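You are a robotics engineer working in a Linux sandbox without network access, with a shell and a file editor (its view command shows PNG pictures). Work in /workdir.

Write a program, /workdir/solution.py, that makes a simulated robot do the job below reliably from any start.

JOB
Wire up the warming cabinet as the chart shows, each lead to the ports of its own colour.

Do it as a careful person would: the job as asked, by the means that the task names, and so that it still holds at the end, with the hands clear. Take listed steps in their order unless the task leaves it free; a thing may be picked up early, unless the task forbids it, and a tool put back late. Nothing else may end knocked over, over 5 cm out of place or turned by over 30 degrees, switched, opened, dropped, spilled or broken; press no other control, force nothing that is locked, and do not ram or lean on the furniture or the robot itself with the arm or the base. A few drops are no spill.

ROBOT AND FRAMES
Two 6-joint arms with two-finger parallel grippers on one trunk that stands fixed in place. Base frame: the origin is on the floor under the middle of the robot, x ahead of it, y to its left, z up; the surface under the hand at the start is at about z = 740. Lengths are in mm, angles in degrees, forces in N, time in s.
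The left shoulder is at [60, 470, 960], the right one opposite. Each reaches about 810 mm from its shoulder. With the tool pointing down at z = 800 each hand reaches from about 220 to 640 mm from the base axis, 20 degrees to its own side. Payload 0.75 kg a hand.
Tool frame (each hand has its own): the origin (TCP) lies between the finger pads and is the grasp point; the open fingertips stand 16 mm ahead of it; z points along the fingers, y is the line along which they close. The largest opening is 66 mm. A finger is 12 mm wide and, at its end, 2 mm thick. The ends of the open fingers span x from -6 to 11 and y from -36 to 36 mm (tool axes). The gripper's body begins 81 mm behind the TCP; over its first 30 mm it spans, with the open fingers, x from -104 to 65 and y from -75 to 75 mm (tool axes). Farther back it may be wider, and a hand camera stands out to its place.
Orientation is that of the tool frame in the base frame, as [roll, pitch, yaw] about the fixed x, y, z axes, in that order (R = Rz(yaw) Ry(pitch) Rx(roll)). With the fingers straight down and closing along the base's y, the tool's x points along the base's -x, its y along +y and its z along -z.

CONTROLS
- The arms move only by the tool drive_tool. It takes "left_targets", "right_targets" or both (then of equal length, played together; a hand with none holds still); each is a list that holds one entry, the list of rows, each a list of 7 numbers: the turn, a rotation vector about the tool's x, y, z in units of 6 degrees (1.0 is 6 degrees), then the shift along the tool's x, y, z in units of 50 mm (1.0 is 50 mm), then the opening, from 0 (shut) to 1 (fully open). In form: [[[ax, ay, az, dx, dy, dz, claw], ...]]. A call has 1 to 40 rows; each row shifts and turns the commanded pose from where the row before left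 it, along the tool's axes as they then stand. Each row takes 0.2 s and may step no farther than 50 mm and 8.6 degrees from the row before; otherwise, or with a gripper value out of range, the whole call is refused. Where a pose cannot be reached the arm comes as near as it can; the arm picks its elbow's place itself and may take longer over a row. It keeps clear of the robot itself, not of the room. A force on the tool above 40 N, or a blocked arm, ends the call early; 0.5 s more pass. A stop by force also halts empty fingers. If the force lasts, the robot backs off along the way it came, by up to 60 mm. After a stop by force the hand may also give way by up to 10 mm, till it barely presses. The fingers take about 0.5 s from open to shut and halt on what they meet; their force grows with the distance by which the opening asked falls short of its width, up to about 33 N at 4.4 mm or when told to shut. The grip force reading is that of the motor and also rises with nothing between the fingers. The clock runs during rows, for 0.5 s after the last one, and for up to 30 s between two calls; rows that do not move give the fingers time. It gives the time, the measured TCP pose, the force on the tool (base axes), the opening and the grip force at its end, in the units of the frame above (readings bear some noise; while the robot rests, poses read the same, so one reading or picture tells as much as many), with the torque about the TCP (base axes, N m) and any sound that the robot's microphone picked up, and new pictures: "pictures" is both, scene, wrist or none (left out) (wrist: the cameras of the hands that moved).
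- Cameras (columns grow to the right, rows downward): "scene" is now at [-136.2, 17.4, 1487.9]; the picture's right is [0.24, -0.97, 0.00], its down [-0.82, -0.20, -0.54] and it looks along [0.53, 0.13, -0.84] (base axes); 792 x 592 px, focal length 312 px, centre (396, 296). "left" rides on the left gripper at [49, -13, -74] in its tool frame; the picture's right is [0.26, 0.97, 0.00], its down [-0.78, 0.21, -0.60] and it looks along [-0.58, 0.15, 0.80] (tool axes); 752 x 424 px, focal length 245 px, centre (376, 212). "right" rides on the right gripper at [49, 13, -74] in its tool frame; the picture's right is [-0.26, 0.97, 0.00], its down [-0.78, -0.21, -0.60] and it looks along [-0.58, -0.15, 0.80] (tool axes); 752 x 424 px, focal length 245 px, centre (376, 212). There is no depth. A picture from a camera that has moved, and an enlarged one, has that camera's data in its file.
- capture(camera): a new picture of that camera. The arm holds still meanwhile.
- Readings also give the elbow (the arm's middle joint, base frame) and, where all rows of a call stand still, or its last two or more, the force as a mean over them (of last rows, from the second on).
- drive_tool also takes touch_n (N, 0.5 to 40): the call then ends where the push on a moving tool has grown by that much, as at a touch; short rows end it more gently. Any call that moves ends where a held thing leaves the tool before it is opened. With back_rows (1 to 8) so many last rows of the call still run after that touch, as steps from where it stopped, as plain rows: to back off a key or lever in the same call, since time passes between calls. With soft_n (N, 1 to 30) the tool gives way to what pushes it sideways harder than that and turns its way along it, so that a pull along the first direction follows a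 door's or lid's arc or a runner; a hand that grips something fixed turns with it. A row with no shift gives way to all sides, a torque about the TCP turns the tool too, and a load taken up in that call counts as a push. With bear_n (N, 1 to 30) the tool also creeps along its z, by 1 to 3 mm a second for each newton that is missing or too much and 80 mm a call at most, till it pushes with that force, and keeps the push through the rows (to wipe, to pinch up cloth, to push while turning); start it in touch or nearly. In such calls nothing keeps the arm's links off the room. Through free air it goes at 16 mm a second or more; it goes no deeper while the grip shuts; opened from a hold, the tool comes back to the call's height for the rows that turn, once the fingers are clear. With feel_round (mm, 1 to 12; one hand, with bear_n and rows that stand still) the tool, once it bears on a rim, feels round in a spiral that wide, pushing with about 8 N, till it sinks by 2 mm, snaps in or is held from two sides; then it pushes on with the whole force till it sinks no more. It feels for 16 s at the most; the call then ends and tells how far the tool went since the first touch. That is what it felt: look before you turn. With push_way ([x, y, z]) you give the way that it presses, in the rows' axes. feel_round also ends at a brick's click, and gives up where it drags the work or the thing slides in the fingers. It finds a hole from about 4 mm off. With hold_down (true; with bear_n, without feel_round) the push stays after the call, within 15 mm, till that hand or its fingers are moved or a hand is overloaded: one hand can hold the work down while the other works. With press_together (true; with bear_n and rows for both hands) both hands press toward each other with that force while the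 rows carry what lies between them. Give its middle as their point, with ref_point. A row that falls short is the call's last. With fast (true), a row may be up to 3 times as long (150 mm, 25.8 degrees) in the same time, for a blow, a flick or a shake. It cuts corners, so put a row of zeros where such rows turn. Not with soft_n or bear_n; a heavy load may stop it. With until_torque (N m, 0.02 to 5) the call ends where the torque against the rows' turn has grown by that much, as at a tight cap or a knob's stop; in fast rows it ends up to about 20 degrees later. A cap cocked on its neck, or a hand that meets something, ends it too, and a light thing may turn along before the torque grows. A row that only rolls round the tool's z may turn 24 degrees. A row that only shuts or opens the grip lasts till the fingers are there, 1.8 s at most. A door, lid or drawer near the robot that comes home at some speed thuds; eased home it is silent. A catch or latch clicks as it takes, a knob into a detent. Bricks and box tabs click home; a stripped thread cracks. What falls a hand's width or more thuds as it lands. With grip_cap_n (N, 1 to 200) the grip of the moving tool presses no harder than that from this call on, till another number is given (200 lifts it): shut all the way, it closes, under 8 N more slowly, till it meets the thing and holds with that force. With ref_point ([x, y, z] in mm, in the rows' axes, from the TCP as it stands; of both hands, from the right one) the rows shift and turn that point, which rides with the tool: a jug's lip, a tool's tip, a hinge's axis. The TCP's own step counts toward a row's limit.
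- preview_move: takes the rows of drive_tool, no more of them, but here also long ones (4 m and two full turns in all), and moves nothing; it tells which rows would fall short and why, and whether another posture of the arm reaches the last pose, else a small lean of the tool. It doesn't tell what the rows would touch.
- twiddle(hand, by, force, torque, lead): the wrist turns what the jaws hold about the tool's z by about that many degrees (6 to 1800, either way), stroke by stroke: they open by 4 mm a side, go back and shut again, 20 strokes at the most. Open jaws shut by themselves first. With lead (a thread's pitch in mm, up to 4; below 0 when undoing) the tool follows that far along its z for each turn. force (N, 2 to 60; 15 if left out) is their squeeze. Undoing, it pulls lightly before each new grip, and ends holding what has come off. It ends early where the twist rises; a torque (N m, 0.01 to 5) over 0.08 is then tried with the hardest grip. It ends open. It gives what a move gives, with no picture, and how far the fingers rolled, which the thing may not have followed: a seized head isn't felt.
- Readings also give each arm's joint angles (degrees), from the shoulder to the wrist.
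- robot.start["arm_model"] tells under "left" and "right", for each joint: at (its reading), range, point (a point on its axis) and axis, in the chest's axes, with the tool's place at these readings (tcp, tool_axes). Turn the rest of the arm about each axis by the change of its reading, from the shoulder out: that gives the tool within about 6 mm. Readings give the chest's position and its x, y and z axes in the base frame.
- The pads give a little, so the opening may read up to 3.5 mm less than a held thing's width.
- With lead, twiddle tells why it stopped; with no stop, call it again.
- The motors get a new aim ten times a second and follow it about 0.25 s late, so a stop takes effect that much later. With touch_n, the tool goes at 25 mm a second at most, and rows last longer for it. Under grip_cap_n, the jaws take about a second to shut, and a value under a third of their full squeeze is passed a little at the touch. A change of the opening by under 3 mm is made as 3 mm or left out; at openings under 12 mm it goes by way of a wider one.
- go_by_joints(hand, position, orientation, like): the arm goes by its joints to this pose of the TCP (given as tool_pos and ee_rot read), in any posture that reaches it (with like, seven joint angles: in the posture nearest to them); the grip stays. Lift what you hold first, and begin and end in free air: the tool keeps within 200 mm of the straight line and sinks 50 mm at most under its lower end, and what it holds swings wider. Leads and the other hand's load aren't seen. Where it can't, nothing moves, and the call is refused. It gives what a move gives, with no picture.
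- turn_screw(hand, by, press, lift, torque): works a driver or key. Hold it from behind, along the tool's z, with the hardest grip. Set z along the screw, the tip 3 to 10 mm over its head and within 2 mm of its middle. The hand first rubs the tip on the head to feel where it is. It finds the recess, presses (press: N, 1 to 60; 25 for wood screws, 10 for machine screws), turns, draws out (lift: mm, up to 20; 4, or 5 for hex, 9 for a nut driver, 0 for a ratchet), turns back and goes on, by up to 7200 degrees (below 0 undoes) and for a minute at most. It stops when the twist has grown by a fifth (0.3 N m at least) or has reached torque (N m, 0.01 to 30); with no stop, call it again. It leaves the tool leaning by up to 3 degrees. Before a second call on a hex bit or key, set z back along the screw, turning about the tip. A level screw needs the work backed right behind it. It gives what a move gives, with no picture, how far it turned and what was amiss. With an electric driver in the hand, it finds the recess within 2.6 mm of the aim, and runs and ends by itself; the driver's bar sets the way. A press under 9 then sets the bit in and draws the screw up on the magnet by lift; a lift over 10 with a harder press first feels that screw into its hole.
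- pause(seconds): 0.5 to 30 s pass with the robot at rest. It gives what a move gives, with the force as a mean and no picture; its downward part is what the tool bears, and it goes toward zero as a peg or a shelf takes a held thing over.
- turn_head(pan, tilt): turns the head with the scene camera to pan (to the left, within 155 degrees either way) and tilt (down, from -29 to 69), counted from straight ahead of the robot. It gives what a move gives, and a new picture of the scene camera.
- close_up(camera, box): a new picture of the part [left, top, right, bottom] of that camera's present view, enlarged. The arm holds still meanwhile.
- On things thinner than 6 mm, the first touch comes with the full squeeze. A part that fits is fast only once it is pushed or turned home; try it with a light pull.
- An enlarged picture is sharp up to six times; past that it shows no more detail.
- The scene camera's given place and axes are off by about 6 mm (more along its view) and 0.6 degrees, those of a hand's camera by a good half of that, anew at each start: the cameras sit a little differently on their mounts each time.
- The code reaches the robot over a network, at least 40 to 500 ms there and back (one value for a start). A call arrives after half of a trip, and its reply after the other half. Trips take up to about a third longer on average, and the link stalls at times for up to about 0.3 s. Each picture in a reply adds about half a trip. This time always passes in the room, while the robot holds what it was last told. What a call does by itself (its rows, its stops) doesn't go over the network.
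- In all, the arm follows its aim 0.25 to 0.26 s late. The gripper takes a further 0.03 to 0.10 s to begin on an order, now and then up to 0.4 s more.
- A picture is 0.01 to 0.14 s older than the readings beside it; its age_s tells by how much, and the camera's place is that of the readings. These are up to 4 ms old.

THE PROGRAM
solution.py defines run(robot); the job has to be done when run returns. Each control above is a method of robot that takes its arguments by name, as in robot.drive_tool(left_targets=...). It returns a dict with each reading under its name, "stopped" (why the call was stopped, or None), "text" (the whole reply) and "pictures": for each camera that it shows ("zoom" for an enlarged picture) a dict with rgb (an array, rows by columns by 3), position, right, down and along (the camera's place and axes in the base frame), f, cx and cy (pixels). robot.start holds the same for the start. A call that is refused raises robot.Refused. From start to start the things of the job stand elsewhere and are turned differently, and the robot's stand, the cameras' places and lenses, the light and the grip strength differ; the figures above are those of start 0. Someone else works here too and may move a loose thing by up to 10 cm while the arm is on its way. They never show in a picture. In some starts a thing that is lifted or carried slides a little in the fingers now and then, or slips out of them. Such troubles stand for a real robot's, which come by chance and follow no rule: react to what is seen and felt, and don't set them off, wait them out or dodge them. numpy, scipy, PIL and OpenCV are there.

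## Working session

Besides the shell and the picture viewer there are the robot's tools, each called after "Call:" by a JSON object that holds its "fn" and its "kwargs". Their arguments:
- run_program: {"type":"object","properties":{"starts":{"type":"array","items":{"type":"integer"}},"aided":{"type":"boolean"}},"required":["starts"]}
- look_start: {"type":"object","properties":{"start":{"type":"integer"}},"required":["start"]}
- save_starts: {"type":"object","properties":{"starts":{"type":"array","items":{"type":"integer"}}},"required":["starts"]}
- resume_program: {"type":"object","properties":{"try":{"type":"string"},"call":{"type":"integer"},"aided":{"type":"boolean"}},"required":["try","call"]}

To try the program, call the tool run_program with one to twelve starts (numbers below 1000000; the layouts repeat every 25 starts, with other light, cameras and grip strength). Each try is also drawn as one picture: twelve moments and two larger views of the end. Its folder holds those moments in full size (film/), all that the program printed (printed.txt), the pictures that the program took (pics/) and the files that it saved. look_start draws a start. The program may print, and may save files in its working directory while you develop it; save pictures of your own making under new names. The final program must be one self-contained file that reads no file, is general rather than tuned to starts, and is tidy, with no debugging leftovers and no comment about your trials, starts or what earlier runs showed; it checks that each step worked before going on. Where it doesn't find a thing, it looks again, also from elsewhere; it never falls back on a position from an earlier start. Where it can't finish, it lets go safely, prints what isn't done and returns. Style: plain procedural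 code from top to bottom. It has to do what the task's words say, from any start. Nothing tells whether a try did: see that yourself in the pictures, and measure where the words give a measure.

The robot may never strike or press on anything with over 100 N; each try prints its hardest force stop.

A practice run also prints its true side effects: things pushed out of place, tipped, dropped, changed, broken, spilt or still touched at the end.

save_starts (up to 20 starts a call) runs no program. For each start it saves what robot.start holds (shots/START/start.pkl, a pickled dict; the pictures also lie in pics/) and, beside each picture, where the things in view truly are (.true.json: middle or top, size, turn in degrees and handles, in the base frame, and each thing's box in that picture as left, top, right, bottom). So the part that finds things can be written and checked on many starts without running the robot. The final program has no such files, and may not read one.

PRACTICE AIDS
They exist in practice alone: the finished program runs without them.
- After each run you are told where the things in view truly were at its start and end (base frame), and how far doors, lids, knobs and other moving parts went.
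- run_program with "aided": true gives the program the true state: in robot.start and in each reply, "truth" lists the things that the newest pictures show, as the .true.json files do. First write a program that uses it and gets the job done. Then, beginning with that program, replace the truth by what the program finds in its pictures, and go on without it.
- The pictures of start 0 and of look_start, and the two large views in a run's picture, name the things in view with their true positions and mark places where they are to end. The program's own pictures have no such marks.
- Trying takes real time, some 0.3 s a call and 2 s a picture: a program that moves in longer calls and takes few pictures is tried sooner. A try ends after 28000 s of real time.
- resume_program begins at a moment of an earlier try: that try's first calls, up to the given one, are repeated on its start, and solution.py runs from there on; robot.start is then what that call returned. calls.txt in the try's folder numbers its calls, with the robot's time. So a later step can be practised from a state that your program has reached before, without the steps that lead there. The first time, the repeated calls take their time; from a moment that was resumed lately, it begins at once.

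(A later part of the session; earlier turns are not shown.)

Call:
{"fn": "run_program", "kwargs": {"starts": [0]}}

```text
start 0: the program ran to its end; ended at 490 s after 341 calls; force stops 0; side effects: none; picture: runs/017_start0/film.png
truly, at the start (base frame, mm): red lead middle [343.0, 389.0, 743.0]; red plug middle [434.0, 474.0, 747.0], turned -87.0 degrees; red plug middle [442.0, 314.0, 747.0], turned -87.0 degrees; orange lead middle [257.0, 52.0, 742.0]; orange plug middle [414.0, 233.0, 747.0], turned -105.0 degrees; orange plug middle [306.0, -183.0, 747.0], turned -105.0 degrees; blue lead middle [288.0, -25.0, 743.0]; blue plug middle [374.0, 134.0, 747.0], turned -88.0 degrees; blue plug middle [388.0, -186.0, 747.0], turned -88.0 degrees; green lead middle [390.0, -30.0, 749.0]; green plug middle [432.0, 64.0, 747.0], turned -87.0 degrees
truly, at the end (base frame, mm): red lead middle [386.0, 292.0, 758.0]; red plug middle [479.0, 370.0, 779.0], turned -90.0 degrees; red plug middle [479.0, 215.0, 780.0], turned -90.0 degrees; orange lead middle [340.0, 13.0, 754.0]; orange plug middle [479.0, 165.0, 780.0], turned -90.0 degrees; orange plug middle [479.0, -145.0, 780.0], turned -91.0 degrees; blue lead middle [389.0, -41.0, 757.0]; blue plug middle [479.0, 115.0, 780.0], turned -89.0 degrees; blue plug middle [480.0, -205.0, 780.0], turned -90.0 degrees; green lead middle [409.0, -21.0, 760.0]; green plug middle [482.0, 65.0, 780.0], turned -90.0 degrees
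All plugs are in.
```

```bash
cd /workdir && grep -v '^view\|^ring\|^offsets\|^settle' runs/017_start0/trace.txt | cut -c1-200
```

```text
camera left [ 2.64 -3.01 -2.5 ] 1.00 0.75
camera right [-1.12 -1.97  3.45] 1.00 1.00
PLAN green 4 left 30 0 0.98 [ 55.38  34.83  77.41 -29.7   58.3   75.13] way_to_port call 58
lying [436.33  64.21 746.68] [2.94 0.09] 238.53 expected [437.83  64.8  746.16]
grasp 12.60 [ 0.6 -0.6  3.3]
held [ 7.    0.12 10.67] [ -0.23 -31.6 ] 158.78
held [ 7.01  0.11 10.61] [ -0.13 -31.6 ] 157.41
port [501.81  65.56 779.29] [ 1.15 -0.28  0.12] 143.12
line -9.00 [-9.16  0.38 -2.45]
line -5.00 [-5.47  0.91 -2.86]
line -1.50 [-2.08  0.99 -1.32]
line -9.00 [-8.55 -1.    2.62]
line -5.00 [-4.76 -0.7  -0.4 ]
line -1.50 [-1.38  0.89 -0.53]
push 0.00 [ 1.57 -0.2   0.38] [-6.2  7.6  2.6] 12.60
push 0.00 [ 2.75 -0.23  0.15] [-11.4  12.4   3.6] 12.60
push 1.33 [ 3.07 -0.27  0.04] [-12.5  12.8   3.6] 12.60
push 3.51 [ 3.37 -0.2  -0.2 ] [-12.    8.6   2.9] 12.60
push 5.70 [ 3.78 -0.17 -0.14] [-13.7   8.7   2.6] 12.60
push 7.79 [ 4.59 -0.31 -0.12] [-17.6  10.1   2.5] 12.60
push 9.48 [ 7.42 -0.34 -0.19] [-17.2  10.8   1.6] 12.60
push 9.15 [ 7.98 -0.31 -0.01] [-20.3  13.5   2.2] 12.60
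push 11.10 [ 8.31 -0.29 -0.13] [-22.7  13.4   3.6] 12.60
push 13.27 [ 8.42 -0.29 -0.13] [-24.6  11.9   1.1] 12.60
push 15.66 [ 8.61 -0.25 -0.43] [-24.2   7.3   1.3] 12.60
push 17.96 [ 8.82 -0.24 -0.53] [-25.    8.    1.3] 12.60
push 20.25 [ 9.63 -0.29 -0.42] [-30.1  11.1   0.3] 12.60
push 21.94 [12.34 -0.65 -0.46] [-21.6   1.9  -0.2] 12.60
   #94 drive_tool 125.20 ['heard: snap'] None
push 21.73 [14.31 -0.57 -0.29] [-32.2  11.9   0. ] 12.60
seat [-0.44 -0.16 -0.11] 114.76 [ 0.14  0.09 -0.89] [0.29 0.37] 172.34
RESULT green 4 True
PLAN red 0 left 35 0 5.83 [  1.95  -0.34 135.76 -30.31  14.08  40.11] way_to_port call 104
lying [442.34 473.71 743.95] [ 4.28 -6.76] 159.14 expected [441.28 473.9  744.02]
PLAN blue 6 right 30 0 0.39 [ 50.56  11.75 116.02 -36.16  36.48  77.7 ] way_to_port call 117
lying [ 384.59 -188.89  747.66] [2.36 0.12] 247.60 expected [ 386.55 -190.12  747.13]
grasp 12.60 [-7.1 -7.   6.6]
held [ 4.71  0.07 12.17] [  0.33 -30.39] 166.06
held [ 4.77  0.05 12.12] [  0.47 -30.55] 160.10
port [ 491.93 -208.15  779.82] [ 0.17  0.32 -0.31] 162.39
line -9.00 [-9.55  0.65 -1.18]
line -5.00 [-5.5   0.16 -0.33]
line -1.50 [-1.12 -0.49 -0.44]
push 0.00 [ 0.82 -0.01 -0.38] [-12.2  -8.6   4.5] 12.60
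push 0.56 [ 1.7  -0.13 -0.31] [-14.5 -10.5   5.5] 12.60
push 2.18 [ 2.69 -0.01 -0.59] [-11.9  -5.3   6.5] 12.60
push 3.69 [ 3.2  -0.14 -0.2 ] [-18.1  -7.4   6.3] 12.60
push 5.68 [ 3.63 -0.11 -0.19] [-19.3  -7.7   7.5] 12.60
push 7.75 [ 4.43 -0.03 -0.34] [-22.8 -10.4   6.6] 12.60
push 9.44 [ 5.07  0.01 -0.61] [-25.4 -10.4   7.2] 12.60
push 11.30 [ 5.75 -0.12 -0.44] [-28.6 -12.1   6.6] 12.60
push 13.12 [ 7.02 -0.33 -0.17] [-25.6 -10.2   5.8] 12.60
   #144 drive_tool 198.40 ['heard: snap'] None
push 14.36 [ 9.51 -0.03 -0.44] [-26.9 -11.3   5.2] 12.60
seat [ 0.31 -0.22 -0.3 ] 114.70 [ 1.02 -0.21 -1.32] [-0.18  1.35] 184.37
RESULT blue 6 True
PLAN blue 3 left 30 0 0.48 [ 57.75  24.53  95.64 -33.28  60.95  96.95] way_to_port call 154
lying [380.38 132.2  746.67] [19.9  -0.15] 241.01 expected [383.15 132.83 745.04]
grasp 12.20 [-4.   8.2  4.8]
held [ 5.5   0.16 11.94] [  0.03 -31.  ] 163.76
held [ 5.52  0.15 11.87] [ -0.15 -30.98] 164.05
port [502.25 115.55 778.63] [ 0.22 -0.25  0.59] 169.14
line -9.00 [-9.15 -0.   -0.87]
line -5.00 [-5.07  0.83 -0.31]
line -1.50 [-1.87  1.14 -1.07]
line -9.00 [-9.27 -0.03  0.11]
line -5.00 [-4.21 -0.45  0.68]
line -1.50 [-3.01  0.13 -1.47]
line -9.00 [-8.89  1.94 -0.92]
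line -5.00 [-4.9   0.16 -0.52]
line -1.50 [-1.75 -0.68 -0.97]
line -9.00 [-8.93 -0.05 -0.19]
line -5.00 [-5.03 -0.45 -0.33]
line -1.50 [-1.29  0.7  -0.78]
push 0.00 [ 0.25 -0.24  0.51] [-9.   9.4  3.8] 12.20
push 0.96 [ 1.69 -0.17  0.2 ] [-10.1   9.4   3.7] 12.20
push 2.02 [ 2.2  -0.22  0.21] [-10.2   7.4   4.2] 12.20
push 4.01 [ 3.25 -0.32  0.16] [-15.9  11.1   4.4] 12.20
push 5.46 [ 4.54 -0.38  0.37] [-16.6  10.5   4.8] 12.20
push 6.68 [ 4.54 -0.46  0.23] [-18.2   9.4   5.5] 12.20
push 9.17 [ 5.23 -0.48  0.02] [-16.    4.8   4.3] 12.20
push 10.98 [ 6.34 -0.2   0.07] [-18.7   7.6   3.8] 12.20
   #192 drive_tool 269.40 ['heard: snap'] None
push 12.37 [ 8.07 -0.44  0.1 ] [-20.3   7.7   1.8] 12.20
seat [-0.51 -0.25 -0.05] 114.15 [ 1.6   0.19 -2.02] [0.76 2.59] 189.05
RESULT blue 3 True
PLAN orange 2 left 30 0 0.84 [ 38.76   9.77 119.13 -28.79  29.64  51.94] way_to_port call 202
lying [421.11 232.95 745.84] [-14.26   0.04] 227.30 expected [421.94 232.74 744.83]
grasp 12.60 [-1.7  1.   5.2]
held [ 6.33  0.13 11.77] [  0.6  -30.64] 164.63
held [ 6.35  0.13 11.77] [  0.52 -30.75] 162.57
port [501.99 165.46 778.42] [ 0.61 -0.48  0.39] 173.47
line -9.00 [-8.76 -0.91  0.11]
line -5.00 [-5.21  1.16 -0.76]
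line -1.50 [-1.27 -0.24  0.12]
push 0.00 [ 0.58 -0.24  0.16] [-9.2  7.3  2.7] 12.20
push 0.65 [ 1.51 -0.11  0.05] [-10.1   7.7   3.1] 12.20
push 2.22 [ 2.75 -0.19  0.05] [-10.4   5.    3.2] 12.20
push 3.48 [ 3.39 -0.22  0.14] [-13.6   7.9   3.9] 12.20
push 5.35 [ 4.75 -0.07 -0.1 ] [-15.8   8.2   4.7] 12.20
push 6.48 [ 5.51 -0.47  0.11] [-16.2   7.7   3.5] 12.20
push 8.22 [ 6.79 -0.33  0.1 ] [-14.9   3.1   2.7] 12.20
   #227 drive_tool 320.70 ['heard: snap'] None
push 9.45 [ 8.34 -0.39  0.1 ] [-18.7   7.2   1.5] 12.20
seat [-0.31 -0.14 -0.19] 114.75 [ 1.56  0.22 -2.04] [1.06 2.99] 188.60
RESULT orange 2 True
PLAN red 1 left 30 0 0.32 [ 29.06   9.04 120.4  -34.02  32.79  64.04] way_to_port call 237
lying [449.06 314.14 744.98] [3.27 0.08] 231.61 expected [451.51 314.63 744.02]
grasp 12.60 [-4.9  3.8  5.9]
held [ 5.31  0.13 10.81] [  0.36 -30.48] 155.76
held [ 5.29  0.14 10.88] [  0.24 -30.54] 166.46
port [501.78 215.49 778.52] [ 1.18 -0.38  0.69] 168.71
line -9.00 [-9.42  0.97 -1.44]
line -5.00 [-5.66 -0.14 -0.86]
line -1.50 [-0.76 -0.85 -0.34]
push 0.00 [ 1.02 -0.04 -0.64] [-8.4  5.1  6.6] 12.60
push 0.72 [ 2.48 -0.1  -0.31] [-9.4  6.8  4.8] 12.60
push 1.75 [ 3.59 -0.22 -0.37] [-13.1   7.8   5.2] 12.60
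push 3.15 [ 5.01 -0.33 -0.39] [-11.1   4.2   5.9] 12.60
push 4.22 [ 5.68 -0.05 -0.55] [-18.5   7.7   7.3] 12.60
push 6.06 [ 6.43 -0.07 -0.45] [-17.    6.1   4.2] 12.60
   #261 drive_tool 371.30 ['heard: snap'] None
push 7.81 [ 9.1  -0.12 -0.59] [-17.9   8.4   3.4] 12.60
seat [-0.44  0.01 -0.3 ] 114.25 [ 0.73  0.22 -1.37] [0.94 2.59] 193.25
RESULT red 1 True
PLAN orange 5 right 30 0 0.52 [ 64.1    9.43 119.46 -36.66  50.54 104.86] way_to_port call 271
lying [ 303.4  -184.62  747.75] [-14.8   -0.01] 248.14 expected [ 305.19 -187.4   747.13]
grasp 12.20 [-3.9 -6.1  5.2]
held [ 6.14  0.04 11.8 ] [  0.21 -30.58] 172.89
held [ 6.33 -0.01 12.17] [ -0.   -30.44] 151.63
port [ 491.53 -148.05  780.34] [0.   0.4  0.03] 154.25
line -9.00 [-9.19  0.88 -1.52]
line -5.00 [-5.02  0.06 -0.74]
line -1.50 [-1.85 -0.21 -0.55]
push 0.00 [ 0.89 -0.25 -0.72] [-8.5 -8.9  3.9] 11.90
push 0.00 [ 1.92 -0.02 -0.82] [-11.5 -10.6   3.9] 11.90
push 1.47 [ 3.5  -0.19 -0.66] [-14.2 -12.3   6.4] 11.90
push 2.40 [ 4.13 -0.06 -0.78] [-17.  -11.4   4.9] 11.90
push 4.27 [ 4.32 -0.07 -0.78] [-15.4  -7.6   5.1] 11.90
push 6.57 [ 5.42 -0.02 -1.  ] [-20.2 -12.4   5.3] 11.90
push 7.97 [ 6.16 -0.48 -0.87] [-20.9  -9.9   6.5] 11.90
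push 9.73 [ 6.89 -0.03 -0.62] [-22.7 -11.6   5.2] 11.90
   #297 drive_tool 425.30 ['heard: snap'] None
push 11.51 [ 9.08 -0.18 -0.82] [-18.8  -5.6   4.8] 11.90
seat [ 0.42 -0.4   0.04] 115.14 [ 1.75 -0.55 -2.25] [-0.52  3.3 ] 190.64
RESULT orange 5 True
PLAN red 0 left 30 15 1.43 [ 12.08   5.95 124.82 -39.67  41.51  86.77] way_to_port call 307
lying [439.62 467.84 744.27] [42.82  0.11] 233.16 expected [440.75 469.69 744.02]
grasp 12.20 [-4.9  1.3  6.1]
held [ 7.03  0.15 10.86] [  0.26 -30.88] 166.68
held [ 7.12  0.15 10.92] [  0.16 -30.9 ] 156.94
port [502.16 370.79 777.29] [1.21 0.09 0.27] 165.48
line -9.00 [-9.68 -0.16 -1.42]
line -5.00 [-4.96 -0.56 -0.08]
line -1.50 [-1.06 -0.13  0.23]
push 0.00 [ 1.52 -0.12  0.3 ] [-8.1  2.9  6.2] 11.90
push 0.00 [ 3.27 -0.33  0.17] [-13.7   3.9   5.5] 11.90
push 0.75 [ 3.93 -0.17  0.08] [-14.    2.6   6.6] 11.90
push 2.59 [ 5.05 -0.06 -0.56] [-17.4   4.2   6.9] 11.90
push 3.97 [ 5.47 -0.11 -0.64] [-16.    1.    5.7] 11.90
push 6.05 [ 8.14  0.16 -0.57] [-15.1   0.4   4.2] 11.90
   #331 drive_tool 476.70 ['heard: snap'] None
push 5.88 [ 9.28  0.08 -0.32] [-21.    1.5   8.1] 11.90
seat [-0.32 -0.53 -0.22] 114.48 [ 0.7   0.15 -0.5 ] [0.09 3.28] 200.15
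RESULT red 0 True
```

```bash
cd /workdir && wc -l src/* dev/* && cat src/a_head.py src/b_geo.py src/c_move.py
```

```text
     67 src/a_head.py
    130 src/b_geo.py
    109 src/c_move.py
    201 src/d_vis.py
     75 src/e_survey.py
    121 src/f_cal.py
    115 src/g_plan.py
    177 src/h_hand.py
     67 src/i_main.py
   6682 dev/a.png
     11 dev/an1.py
     17 dev/an2.py
     32 dev/an3.py
     55 dev/an4.py
     33 dev/an5.py
      1 dev/b.sh
     53 dev/base.py
     13 dev/cat.py
     26 dev/geo.py
     27 dev/kin.py
     24 dev/kin_body.py
   9527 dev/m0.png
   8711 dev/m1.png
   7684 dev/m2.png
     12 dev/mont.py
     15 dev/off.py
     19 dev/sv.py
     26 dev/t1.py
     26 dev/t2.py
     40 dev/t3.py
     20 dev/t4.py
     11 dev/t5.py
     76 dev/t6.py
     89 dev/t7.py
     10 dev/t8.py
     18 dev/t9.py
      9 dev/tr.py
     43 dev/trace.py
     57 dev/vis0.py
  34429 total
"""Wire up the warming cabinet: push every plug into a port of its own colour.

The head camera finds the ports and the loose plugs. Each arm then calibrates
its camera on its own fingertips and its joints on the ports. Plug by plug, a
hand measures the plug, takes it, lines it up with its port, pushes it home
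and checks that it is seated. Lengths are in mm, angles in degrees.
"""
import math
from types import SimpleNamespace

import cv2
import numpy as np
from scipy.ndimage import gaussian_filter1d
from scipy.optimize import least_squares
from scipy.spatial.transform import Rotation

# The bench and the things on it.
BENCH_Z = 740.0
BOX_TOP = 852.0
CABINET_TOP = 878.0
PORT_HEIGHT = 40.0
RING_RADIUS = 13.1
PLUG_RADIUS = 7.0
PLUG_HALF = 15.0
# Round parts, as pairs of place along the axis and radius.
BARREL = [(-15.0, 6.0), (-14.0, 7.0), (14.2, 7.0), (15.0, 6.2)]
BOOT = [(-25.0, 2.75), (-15.0, 4.1)]
RING = [(0.0, RING_RADIUS)]
HOLE_RADIUS = {"green": 2.15, "red": 3.2, "blue": 3.2, "orange": 3.2}
COLLAR_WIDTH = 0.72
PIN_LENGTH = {"green": 14.0, "red": 9.5, "blue": 9.5, "orange": 9.5}
PORT_COUNT = {"green": 1, "red": 2, "blue": 2, "orange": 2}
# Middle hue, hue tolerance and least saturation.
HUES = {"green": (135, 30, 0.36), "red": (351, 15, 0.45),
        "blue": (218, 18, 0.42), "orange": (24, 12, 0.58)}

# The robot.
JOINTS = [0, 1, 3, 4, 5, 6]
FULL_GAP = 66.0
NARROW_GAP = 26.0
STIFFNESS = np.array([2.6, 4.0, 4.0, 3.0, 4.0, 3.0])  # N m a degree
PLATFORM_X = 166.0
PLATFORM_Z = 870.0
FINGERTIP = np.array([3.0, 0.0, 17.0])
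HAND_CORNERS = np.array([[x, side * y, z] for side in (1, -1) for x, y, z in (
    (-30, 55, -53), (-30, 78, -70), (-55, 25, -90), (-72, 25, -90), (-88, 25, -90), (-104, 25, -90),
    (25, 78, -95), (65, 25, -111))], float)
UP = np.array([0.0, 0.0, 1.0])

# Heights over a lying plug for the hand, and depths of the pin in the port.
ARRIVE_HEIGHT = 125.0
HOVER_HEIGHT = 60.0
CARRY_HEIGHT = 56.0
CARRY_DEPTH = -30.0
LOOK_DEPTH = -15.0
# Ways to hold a plug: how unwelcome each is, the hand's tilt, and its roll round the plug at the end.
PORT_GRIPS = [(abs(tilt - 30) / 6 + abs(roll) / 15, tilt, roll)
              for tilt in (25, 30, 35, 40, 45) for roll in (0, 15, -15, 30, -30)]
BENCH_GRIPS = [(abs(tilt - 10) / 10, tilt, 0) for tilt in (-10, 0, 10, 20, 30, 40, 50)]

# The map of the bench: its far left corner, its size in pixels, mm a pixel.
HEAD_AIMS = [(0, 52), (0, 60), (12, 47), (-12, 47)]
MAP_CORNER = np.array([700.0, 620.0])
MAP_SIZE = (2480, 1020)
MAP_STEP = 0.5


# ---------------------------------------------------------------- geometry

def unit(v):
    return v / np.linalg.norm(v)


def turn(vector):
    """Rotation matrix of a rotation vector in degrees."""
    return cv2.Rodrigues(np.radians(np.asarray(vector, float)))[0]


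def turn_vector(matrix):
    return Rotation.from_matrix(matrix).as_rotvec(degrees=True)


def heading(yaw, pitch=0.0):
    yaw, pitch = math.radians(yaw), math.radians(pitch)
    return np.array([math.cos(yaw) * math.cos(pitch), math.sin(yaw) * math.cos(pitch), math.sin(pitch)])


def yaw_pitch(axis):
    return [math.degrees(math.atan2(axis[1], axis[0])),
            math.degrees(math.atan2(axis[2], math.hypot(axis[0], axis[1])))]


def angle_between(a, b):
    return math.degrees(math.atan2(np.linalg.norm(np.cross(a, b)), a @ b))


def axis_frame(axis):
    """Frame with x along the axis and y level."""
    side = unit(np.cross(UP, axis))
    return np.column_stack([axis, side, np.cross(axis, side)])


def hand_axes(yaw, tilt):
    """Tool axes with the fingers tilted from straight down toward the heading yaw."""
    return turn([0, 0, yaw]) @ turn([0, 180 - tilt, 0])


def span(reach, step):
    return step * np.arange(-round(reach / step), round(reach / step) + 1)


def robust_fit(residuals, guess, scales):
    """Least squares that heeds outliers less and less."""
    for scale in scales:
        guess = least_squares(residuals, guess, loss="cauchy", f_scale=scale, max_nfev=25).x
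    return guess


# -------------------------------------------------------------- kinematics

def make_arm(start, name):
    """What is known of one arm: its chain, its camera, its errors and its state."""
    model = start["arm_model"][name]
    chest, chest_axes = np.array(start["chest position"]), np.array(start["chest axes"]).T
    arm = SimpleNamespace(
        name=name, side=1 if name == "left" else -1,
        zero=np.array(model["at"])[JOINTS], limits=np.array(model["range"])[JOINTS],
        points=np.array(model["point"])[JOINTS] @ chest_axes.T + chest,
        axes=[unit(chest_axes @ model["axis"][j]) for j in JOINTS],
        tcp=chest_axes @ model["tcp"] + chest,
        tool=Rotation.from_matrix(chest_axes @ np.array(model["tool_axes"]).T).as_matrix(),
        offset=np.zeros(6), sightings=[], ports={}, opening=1.0,
        lag={1: np.array([0.1, -0.3, 0.15, 0.3, 0.3, 0.1]), -1: np.array([-0.2, -2.0, -0.6, -0.4, -0.5, -0.15])})
    take_readings(arm, start)
    arm.aim = arm.q
    camera = as_view(start["pictures"][name])
    position, axes, _ = chain(arm, arm.q)
    arm.camera = SimpleNamespace(position=axes.T @ (camera.position - position), axes=axes.T @ camera.axes,
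                                 f=camera.f, centre=camera.centre)
    arm.given_camera = arm.camera.position.copy()
    return arm


def chain(arm, q):
    """Tool position, tool axes and Jacobian (per degree) for these joint angles."""
    axes, shift, hinges, pivots = np.eye(3), np.zeros(3), [], []
    for axis, point, angle in zip(arm.axes, arm.points, q - arm.zero):
        hinges.append(axes @ axis)
        pivots.append(axes @ point + shift)
        axes = axes @ turn(axis * angle)
        shift = pivots[-1] - axes @ point
    position = axes @ arm.tcp + shift
    hinges = np.array(hinges)
    return position, axes @ arm.tool, np.vstack([np.radians(np.cross(hinges, position - pivots)).T, hinges.T])


def tool_pose(arm, q=None):
    """Where the tool truly is at these joint readings (the present ones if left out)."""
    return chain(arm, (arm.q if q is None else q) + arm.offset)[:2]


def solve_chain(arm, position, axes, q):
    """Joint angles near q that give the pose, and how far they miss it."""
    for _ in range(40):
        at, at_axes, jacobian = chain(arm, q)
        miss = np.r_[position - at, turn_vector(axes @ at_axes.T)]
        if np.abs(miss).max() < 1e-3:
            break
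        step = np.linalg.solve(jacobian.T @ jacobian + 1e-5 * np.eye(6), jacobian.T @ miss)
        q = q + step * min(1.0, 15.0 / np.abs(step).max())
    return q, np.abs(miss).max()


def joints_for(arm, position, axes, near):
    """Joint readings near the given ones that truly put the tool there, or None."""
    q, miss = solve_chain(arm, position, axes, near + arm.offset)
    q = (q - arm.offset + 180) % 360 - 180
    inside = np.all(q > arm.limits[:, 0] + 4) and np.all(q < arm.limits[:, 1] - 4)
    return q if miss < 0.05 and inside and q[2] > 15 else None


def postures_for(arm, position, axes):
    """The postures, with the wrist bent either way, that put the tool there."""
    wrist = position - 200 * axes[:, 2] - arm.points[1]
    swing = -arm.side * math.degrees(math.atan2(wrist[1], wrist[0]))
    for roll in (0, 90, -90):
        q = joints_for(arm, position, axes, np.array([swing, 20.0, 100.0, roll, 40.0, swing - roll]))
        if q is not None:
            flipped = joints_for(arm, position, axes, q * [1, 1, 1, 1, -1, 1] + [0, 0, 0, 180, 0, 180])
            return [q] if flipped is None else [q, flipped]
    return []


def nearest_posture(arm, position, axes):
    return min(postures_for(arm, position, axes), key=lambda q: np.abs(q - arm.q).sum(), default=None)


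# ------------------------------------------------------------------ motion

def take_readings(arm, reply):
    position = np.array(reply[arm.name + "_tool_pos"], float)
    axes = Rotation.from_euler("xyz", reply[arm.name + "_ee_rot"], degrees=True).as_matrix()
    arm.q = refine_joints(arm, np.array(reply[arm.name + "_joint angles"])[JOINTS], position, axes)
    arm.gap = reply[arm.name + "_finger_gap"]
    arm.force = np.array(reply[arm.name + "_wrist_force"], float)
    arm.reply = reply


def refine_joints(arm, q, position, axes):
    """Sharpen coarse joint readings with the finer reading of the tool's pose."""
    at, at_axes, jacobian = chain(arm, q)
    weights = np.array([1, 1, 1, 3, 3, 3])
    jacobian = jacobian * weights[:, None]
    miss = np.r_[position - at, turn_vector(axes @ at_axes.T)] * weights
    return q + np.linalg.solve(jacobian.T @ jacobian + 0.02 * np.eye(6), jacobian.T @ miss)


def go_to_posture(robot, arm, q):
    """Go through free air by the joints."""
    if q is None:
        return False
    aim = q + np.where(q > arm.q, arm.lag[1], arm.lag[-1])
    position, axes, _ = chain(arm, aim)
    try:
        reply = robot.go_by_joints(
            hand=arm.name, position=position.tolist(), like=np.insert(aim, 2, 0.0).tolist(),
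            orientation=Rotation.from_matrix(axes).as_euler("xyz", degrees=True).tolist())
    except robot.Refused:
        return False
    take_readings(arm, reply)
    arm.aim = arm.q if reply["stopped"] else aim
    return not reply["stopped"]


def drive(robot, arm, aims, rest=1):
    """Play a list of joint aims as rows, then rest for some rows."""
    position, axes, _ = chain(arm, arm.aim)
    rows = []
    for aim in aims:
        new_position, new_axes, _ = chain(arm, aim)
        rows.append([*(turn_vector(axes.T @ new_axes) / 6), *(axes.T @ (new_position - position) / 50), arm.opening])
        position, axes = new_position, new_axes
    rows += [[0, 0, 0, 0, 0, 0, arm.opening]] * rest
    try:
        reply = robot.drive_tool(**{arm.name + "_targets": [np.array(rows, float).tolist()]})
    except robot.Refused:
        return False
    take_readings(arm, reply)
    arm.aim = arm.q if reply["stopped"] else [arm.aim, *aims][-1]
    return not reply["stopped"]


def set_gap(robot, arm, gap):
    arm.opening = gap / FULL_GAP
    return drive(robot, arm, [], rest=2)


def relax(robot, arm):
    """Take back any push: aim each joint at the middle of the play that its friction leaves."""
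    aim = arm.q + (arm.lag[1] + arm.lag[-1]) / 2
    return drive(robot, arm, [arm.aim + share * (aim - arm.aim) for share in (0.34, 0.67, 1.0)])


def line_of_joints(arm, q, position, axes, step):
    """Joint readings along the straight way from q to a pose, or None."""
    start, start_axes = tool_pose(arm, q)
    swing = turn_vector(axes @ start_axes.T)
    count = min(38, math.ceil(max(np.linalg.norm(position - start) / step, np.linalg.norm(swing) / 4, 1)))
    path = [q]
    for share in np.arange(1, count + 1) / count:
        path.append(joints_for(arm, start + share * (position - start), turn(share * swing) @ start_axes, path[-1]))
        if path[-1] is None or np.abs(path[-1] - path[-2]).max() > 90:
            return None
    return path[1:]


def stroke(robot, arm, position, axes, step=10.0, learn=0.4):
    """Move in a straight line, aiming past each joint's goal by the lag that its friction causes."""
    path = line_of_joints(arm, arm.q, position, axes, step)
    if path is None:
        return False
    travel = path[-1] - arm.q
    moving = np.abs(travel) > [0.02, 0.02, 0.02, 0.08, 0.05, 0.15]
    lag = np.where(moving, np.where(travel > 0, arm.lag[1], arm.lag[-1]), arm.aim - path[-1])
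    if not drive(robot, arm, [q + lag for q in path]):
        return False
    for way in (1, -1):
        arm.lag[way] += (moving & (travel * way > 0)) * learn * np.clip(path[-1] - arm.q, -1, 1)
    return True


def misses_by(arm, position, axes, point):
    """The way from where a point of the tool is to where this pose would have it."""
    at, at_axes = tool_pose(arm)
    return position + axes @ point - at - at_axes @ point


def settle(robot, arm, position, axes, point, tolerance, tries=6):
    """Move to a pose and correct it till that point of the tool is within the tolerance."""
    for _ in range(tries):
        if not stroke(robot, arm, position, axes):
            return False
        trace("settle", misses_by(arm, position, axes, point))
        if np.all(np.abs(misses_by(arm, position, axes, point)) < tolerance):
            return True
    return False
```

```bash
cd /workdir && cat src/d_vis.py src/e_survey.py
```

```text
# ---------------------------------------------------------------- pictures

def as_view(picture):
    axes = np.column_stack([picture["right"], picture["down"], picture["along"]])
    return SimpleNamespace(rgb=picture["rgb"], position=np.array(picture["position"], float),
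                           axes=Rotation.from_matrix(axes).as_matrix(), f=picture["f"],
                           centre=np.array([picture["cx"], picture["cy"]]))


def project(view, points):
    seen = (np.atleast_2d(points) - view.position) @ view.axes
    return view.centre + view.f * seen[:, :2] / np.maximum(seen[:, 2:], 1.0)


def ray(view, pixel):
    return unit(view.axes @ np.append((pixel - view.centre) / view.f, 1.0))


def at_height(view, direction, z):
    return view.position + direction * (z - view.position[2]) / direction[2]


def enlarge(robot, name, camera, point, times):
    half = camera.centre / times
    middle = np.clip(project(camera, point)[0], half, 2 * camera.centre - half)
    reply = robot.close_up(camera=name, box=[*(middle - half).tolist(), *(middle + half).tolist()])
    return as_view(reply["pictures"]["zoom"])


def hand_view(robot, arm, point, times):
    """An enlarged picture around a point, with the hand camera's true place."""
    position, axes = tool_pose(arm)
    view = enlarge(robot, arm.name, arm.camera, axes.T @ (point - position), times)
    axes = view.axes @ arm.camera.axes.T
    arm.q = refine_joints(arm, arm.q, view.position - axes @ arm.given_camera, axes)
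    place_view(arm, view, arm.q)
    return view


def place_view(arm, view, q):
    view.q = q
    view.tool, view.tool_axes = tool_pose(arm, q)
    view.position = view.tool + view.tool_axes @ arm.camera.position
    view.axes = view.tool_axes @ arm.camera.axes


def as_hsv(rgb):
    return cv2.cvtColor(cv2.GaussianBlur(rgb, (0, 0), 0.9).astype(np.float32) / 255, cv2.COLOR_RGB2HSV)


def colour_mask(hsv, colour):
    hue, tolerance, saturation = HUES[colour]
    return ((np.abs((hsv[..., 0] - hue + 180) % 360 - 180) < tolerance) & (hsv[..., 1] > saturation)
            & (hsv[..., 1] * hsv[..., 2] > 0.07)).astype(np.uint8)


def disc(diameter):
    return cv2.getStructuringElement(cv2.MORPH_ELLIPSE, (int(diameter) | 1,) * 2)


def contours_of(mask, least_area):
    contours = cv2.findContours(mask, cv2.RETR_EXTERNAL, cv2.CHAIN_APPROX_NONE)[0]
    return [contour[:, 0] for contour in contours if cv2.contourArea(contour) > least_area]


def edge_points(view, contours):
    """Every third point of the contours, moved to the steepest change of colour across them."""
    picture = cv2.GaussianBlur(view.rgb.astype(np.float32), (0, 0), 0.6)
    across = np.arange(-4, 4.01, 0.25)
    found = [np.zeros((0, 2))]
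    for contour in contours:
        points = gaussian_filter1d(contour.astype(float), 2.5, axis=0, mode="wrap")
        tangents = np.roll(points, -2, 0) - np.roll(points, 2, 0)
        normals = tangents[::3, ::-1] * [1, -1] / (np.linalg.norm(tangents[::3], axis=1)[:, None] + 1e-9)
        grid = (points[::3, None] + normals[:, None] * across[:, None]).astype(np.float32)
        profiles = cv2.remap(picture, grid[..., 0], grid[..., 1], cv2.INTER_LINEAR, borderMode=cv2.BORDER_REPLICATE)
        contrast = profiles[:, -4:].mean(1) - profiles[:, :4].mean(1)
        slopes = np.maximum(np.diff(np.einsum("ijk,ik->ij", profiles, contrast)), 0)
        slopes = np.maximum(slopes - 0.4 * slopes.max(1, keepdims=True), 0)
        shifts = slopes @ (across[1:] - 0.125) / (slopes.sum(1) + 1e-9)
        found.append(points[::3] + normals * shifts[:, None] + 0.5)
    found = np.vstack(found)
    return found[np.all((found > 4) & (found < np.array(view.rgb.shape[1::-1]) - 4), axis=1)]


def round_body(centre, axis, profile):
    """Points on a body of revolution, given by pairs of place along the axis and radius."""
    angles = np.linspace(0, 2 * np.pi, 64, endpoint=False)
    circle = np.column_stack([np.cos(angles), np.sin(angles)]) @ axis_frame(axis)[:, 1:].T
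    return np.vstack([centre + along * axis + radius * circle for along, radius in profile])


def finger_body(gap, side, length):
    """Corners of the last stretch of one finger, in tool axes."""
    return FINGERTIP + np.array([[x, side * (gap / 2 + y), -back] for back in (0, length)
                                 for x in (5 + 0.163 * back, -5 - 0.369 * back)
                                 for y in (0.104 * back, 1.75 + 0.532 * back)])


def outline(view, body):
    pixels = project(view, body)
    return pixels[cv2.convexHull(pixels.astype(np.float32), returnPoints=False)[:, 0]]


def outside_by(view, body, pixels):
    """How many pixels the points lie outside the outline of a convex body."""
    corners = outline(view, body)
    normals = (np.roll(corners, -1, 0) - corners)[:, ::-1] * [1, -1]
    normals /= np.linalg.norm(normals, axis=1)[:, None] + 1e-12
    return (pixels @ normals.T - (normals * corners).sum(1)).max(1)


def off_outlines(view, parts, centre, axis, pixels):
    """How far each point lies from the nearest outline of these round parts."""
    misses = np.array([outside_by(view, round_body(centre, axis, part), pixels) for part in parts])
    return misses[np.abs(misses).argmin(0), np.arange(len(pixels))]


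def clear_of_fingers(arm, view, pixels):
    for side in (1, -1):
        finger = view.tool + finger_body(arm.gap, side, 60) @ view.tool_axes.T
        pixels = pixels[outside_by(view, finger, pixels) > view.f / 150]
    return pixels


def fit_round_body(view, pixels, parts, centre, axis, firmness, scales=(6, 2, 0.6)):
    """Fit centre and axis to edge points; firmness holds each of the five near its guess.

    Also gives the length of outline, in mm, that the points agree with."""
    guess = np.r_[centre, yaw_pitch(axis)]

    def misses(x):
        return off_outlines(view, parts, x[:3], heading(*x[3:]), pixels)

    def residuals(x):
        return np.r_[misses(x), np.tile((x - guess) * firmness / 4, 16)]

    x = robust_fit(residuals, guess, scales)
    pixel_size = (x[:3] - view.position) @ view.axes[:, 2] / view.f
    return x[:3], heading(*x[3:]), np.sum(np.abs(misses(x)) < 1.0) * 3.3 * pixel_size


def find_edges(view):
    """The edges of a picture, those in shadow too: points on them, and a map of how near each pixel is to one."""
    picture = cv2.GaussianBlur(np.sqrt(view.rgb.astype(np.float32) + 6), (0, 0), 1.5)
    slopes = [cv2.Sobel(picture, cv2.CV_32F, *order) for order in ((1, 0), (0, 1))]
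    grain = np.median(np.hypot(*slopes).max(2))
    edges = cv2.Canny(*[(slope * 100).astype(np.int16) for slope in slopes], 280 * grain, 500 * grain, L2gradient=True)
    chains = [line[:, 0] for line in cv2.findContours(edges, cv2.RETR_LIST, cv2.CHAIN_APPROX_NONE)[0] if len(line) > 30]
    nearness = np.exp(-0.5 * (cv2.distanceTransform(255 - edges, cv2.DIST_L2, 3) / 2.5) ** 2)
    nearness[[0, -1]] = nearness[:, [0, -1]] = 0
    return edge_points(view, chains), nearness


def outline_points(view, body):
    """Points in space, about 1 mm apart, along the outline that a convex body shows."""
    corners = body[cv2.convexHull(project(view, body).astype(np.float32), returnPoints=False)[:, 0]]
    corners = np.vstack([corners, corners[:1]])
    length = np.r_[0, np.cumsum(np.linalg.norm(np.diff(corners, axis=0), axis=1))]
    return np.column_stack([np.interp(np.arange(0, length[-1], 1.0), length, values) for values in corners.T])


def match_parts(view, edges, parts, centre, axis, spans, pitches, firmness):
    """Search shifts (along, across, up) and pitches of round parts for the best match with the edges, then fit."""
    pixels, nearness = edges
    frame = axis_frame(axis)
    points = np.vstack([outline_points(view, round_body(centre, axis, part)) for part in parts]) - centre
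    shifts = np.stack(np.meshgrid(*spans), -1).reshape(-1, 3) @ frame.T
    best = (-1.0, None, None)
    for pitch in pitches:
        swing = turn(pitch * frame[:, 1])
        seen = project(view, (centre + shifts[:, None] + points @ swing.T).reshape(-1, 3)).astype(int)
        seen = np.clip(seen, 0, np.array(nearness.shape[::-1]) - 1)
        scores = nearness[seen[:, 1], seen[:, 0]].reshape(len(shifts), -1).mean(1)
        if scores.max() > best[0]:
            best = (scores.max(), centre + shifts[scores.argmax()], swing @ axis)
    near = pixels[np.abs(off_outlines(view, parts, best[1], best[2], pixels)) < 6]
    if len(near) < 30:
        return centre, axis, 0.0
    return fit_round_body(view, near, parts, best[1], best[2], firmness, (2, 0.6))


def blobs_near(view, colour, point, areas, reach):
    """Blobs of that colour thicker than a cable, nearest to the point first: (their middle, their edge points)."""
    scale = view.f / max((point - view.position) @ view.axes[:, 2], 1.0)
    mask = colour_mask(as_hsv(view.rgb), colour)
    filled = np.zeros_like(mask)
    cv2.drawContours(filled, contours_of(mask, 20 * scale ** 2), -1, 1, -1)
    thick = cv2.morphologyEx(filled, cv2.MORPH_OPEN, disc(7 * scale))
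    expected = project(view, point)[0]
    found = []
    for contour in contours_of(thick, areas[0] * scale ** 2):
        middle = np.array([cv2.moments(contour)[key] for key in ("m10", "m01")]) / cv2.contourArea(contour)
        if cv2.contourArea(contour) < areas[1] * scale ** 2 and np.linalg.norm(middle - expected) < reach * scale:
            found.append((middle, contour))
    found.sort(key=lambda blob: np.linalg.norm(blob[0] - expected))
    edges = edge_points(view, contours_of(mask, 5 * scale ** 2))
    return [(middle, edges[[cv2.pointPolygonTest(contour, tuple(pixel), True) > -2 * scale for pixel in edges]])
            for middle, contour in found if len(edges)]


# ------------------------------------------------ the bench, from the head

def park(robot, arm):
    """Take a hand up and to its side, out of the head camera's view of the bench."""
    position, axes = tool_pose(arm)
    place = np.array([320.0, 470.0 * arm.side, 1050.0])
    if np.linalg.norm(position - place) < 30:
        return True
    if position[2] < 870:
        stroke(robot, arm, np.array([max(position[0] - 45, min(position[0], 310)), position[1], 890.0]), axes, 20)
    return go_to_posture(robot, arm, nearest_posture(arm, place, hand_axes(0, 0)))


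def map_bench(robot, head):
    """Enlarged head pictures merged into a view from above, true at the height of a lying plug's axis."""
    bench = np.zeros((MAP_SIZE[1], MAP_SIZE[0], 3), np.uint8)
    corners = np.array([[0, 0], [MAP_SIZE[0], 0], MAP_SIZE, [0, MAP_SIZE[1]]], np.float32)
    for y in (380.0, -380.0, 0.0):
        view = enlarge(robot, "scene", head, np.array([390.0, y, BENCH_Z]), 1250 / head.f)
        pixels = project(view, [from_map(corner) for corner in corners]).astype(np.float32) - 0.5
        bench = cv2.warpPerspective(view.rgb, cv2.getPerspectiveTransform(pixels, corners), MAP_SIZE,
                                    dst=bench, borderMode=cv2.BORDER_TRANSPARENT)
    return bench


def from_map(pixel):
    return np.append(MAP_CORNER - MAP_STEP * np.asarray(pixel)[::-1], BENCH_Z + PLUG_RADIUS)


def map_values(picture, points):
    pixels = np.rint((MAP_CORNER - np.atleast_2d(points)[:, :2]) / MAP_STEP).astype(int)
    return picture[np.clip(pixels[:, 0], 0, MAP_SIZE[1] - 1), np.clip(pixels[:, 1], 0, MAP_SIZE[0] - 1)]


def survey(robot, head):
    """The ports and the plugs that the head camera shows."""
    hsv = as_hsv(map_bench(robot, head))
    light = hsv[..., 2] / np.median(hsv[500:850, 700:1800, 2])
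    masks = {colour: colour_mask(hsv, colour) for colour in HUES}
    coloured = sum(masks.values())
    ports, plugs = [], []
    for colour, mask in masks.items():
        closed = cv2.morphologyEx(mask, cv2.MORPH_CLOSE, disc(1.5 / MAP_STEP))
        for contour, links in zip(*all_contours(closed)):
            if links[3] >= 0 and cv2.contourArea(contour) < 90 / MAP_STEP ** 2:
                cv2.drawContours(closed, [contour], -1, 1, -1)
        thick = cv2.morphologyEx(closed, cv2.MORPH_OPEN, disc(9 / MAP_STEP))
        for contour in contours_of(thick, 200 / MAP_STEP ** 2):
            moments = cv2.moments(contour)
            if moments["m00"] > 900 / MAP_STEP ** 2:
                continue
            centre = from_map([moments["m10"] / moments["m00"], moments["m01"] / moments["m00"]])
            rim = np.array([from_map(pixel) for pixel in contour[::3]])
            around = np.median(map_values(light, centre + 1.3 * (rim - centre)))
            if around < 0.5 and map_values(mask, centre)[0] == 0:
                place = at_height(head, centre - head.position, BENCH_Z + PORT_HEIGHT)
                ports.append(SimpleNamespace(colour=colour, centre=place, filled=False, tries=0))
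            elif 0.4 < around < 1.35:
                yaw = 0.5 * math.degrees(math.atan2(2 * moments["mu11"], moments["mu02"] - moments["mu20"]))
                # The black boot marks the end that the cable leaves from.
                axis = max((heading(yaw), -heading(yaw)), key=lambda way: -np.mean(np.sort(map_values(
                    light, [centre - back * way + side * np.cross(UP, way)
                            for back in range(17, 27) for side in range(-5, 6)]))[:40]))
                beside = [centre + along * axis + side * out * np.cross(UP, axis)
                          for along in range(-10, 15) for out in range(11, 21) for side in (1, -1)]
                plugs.append(SimpleNamespace(colour=colour, centre=centre, axis=axis,
                                             clutter=map_values(coloured, beside).mean()))
    return sorted(ports, key=lambda port: -port.centre[1]), plugs


def all_contours(mask):
    contours, links = cv2.findContours(mask, cv2.RETR_CCOMP, cv2.CHAIN_APPROX_SIMPLE)
    return contours, [] if links is None else links[0]
```

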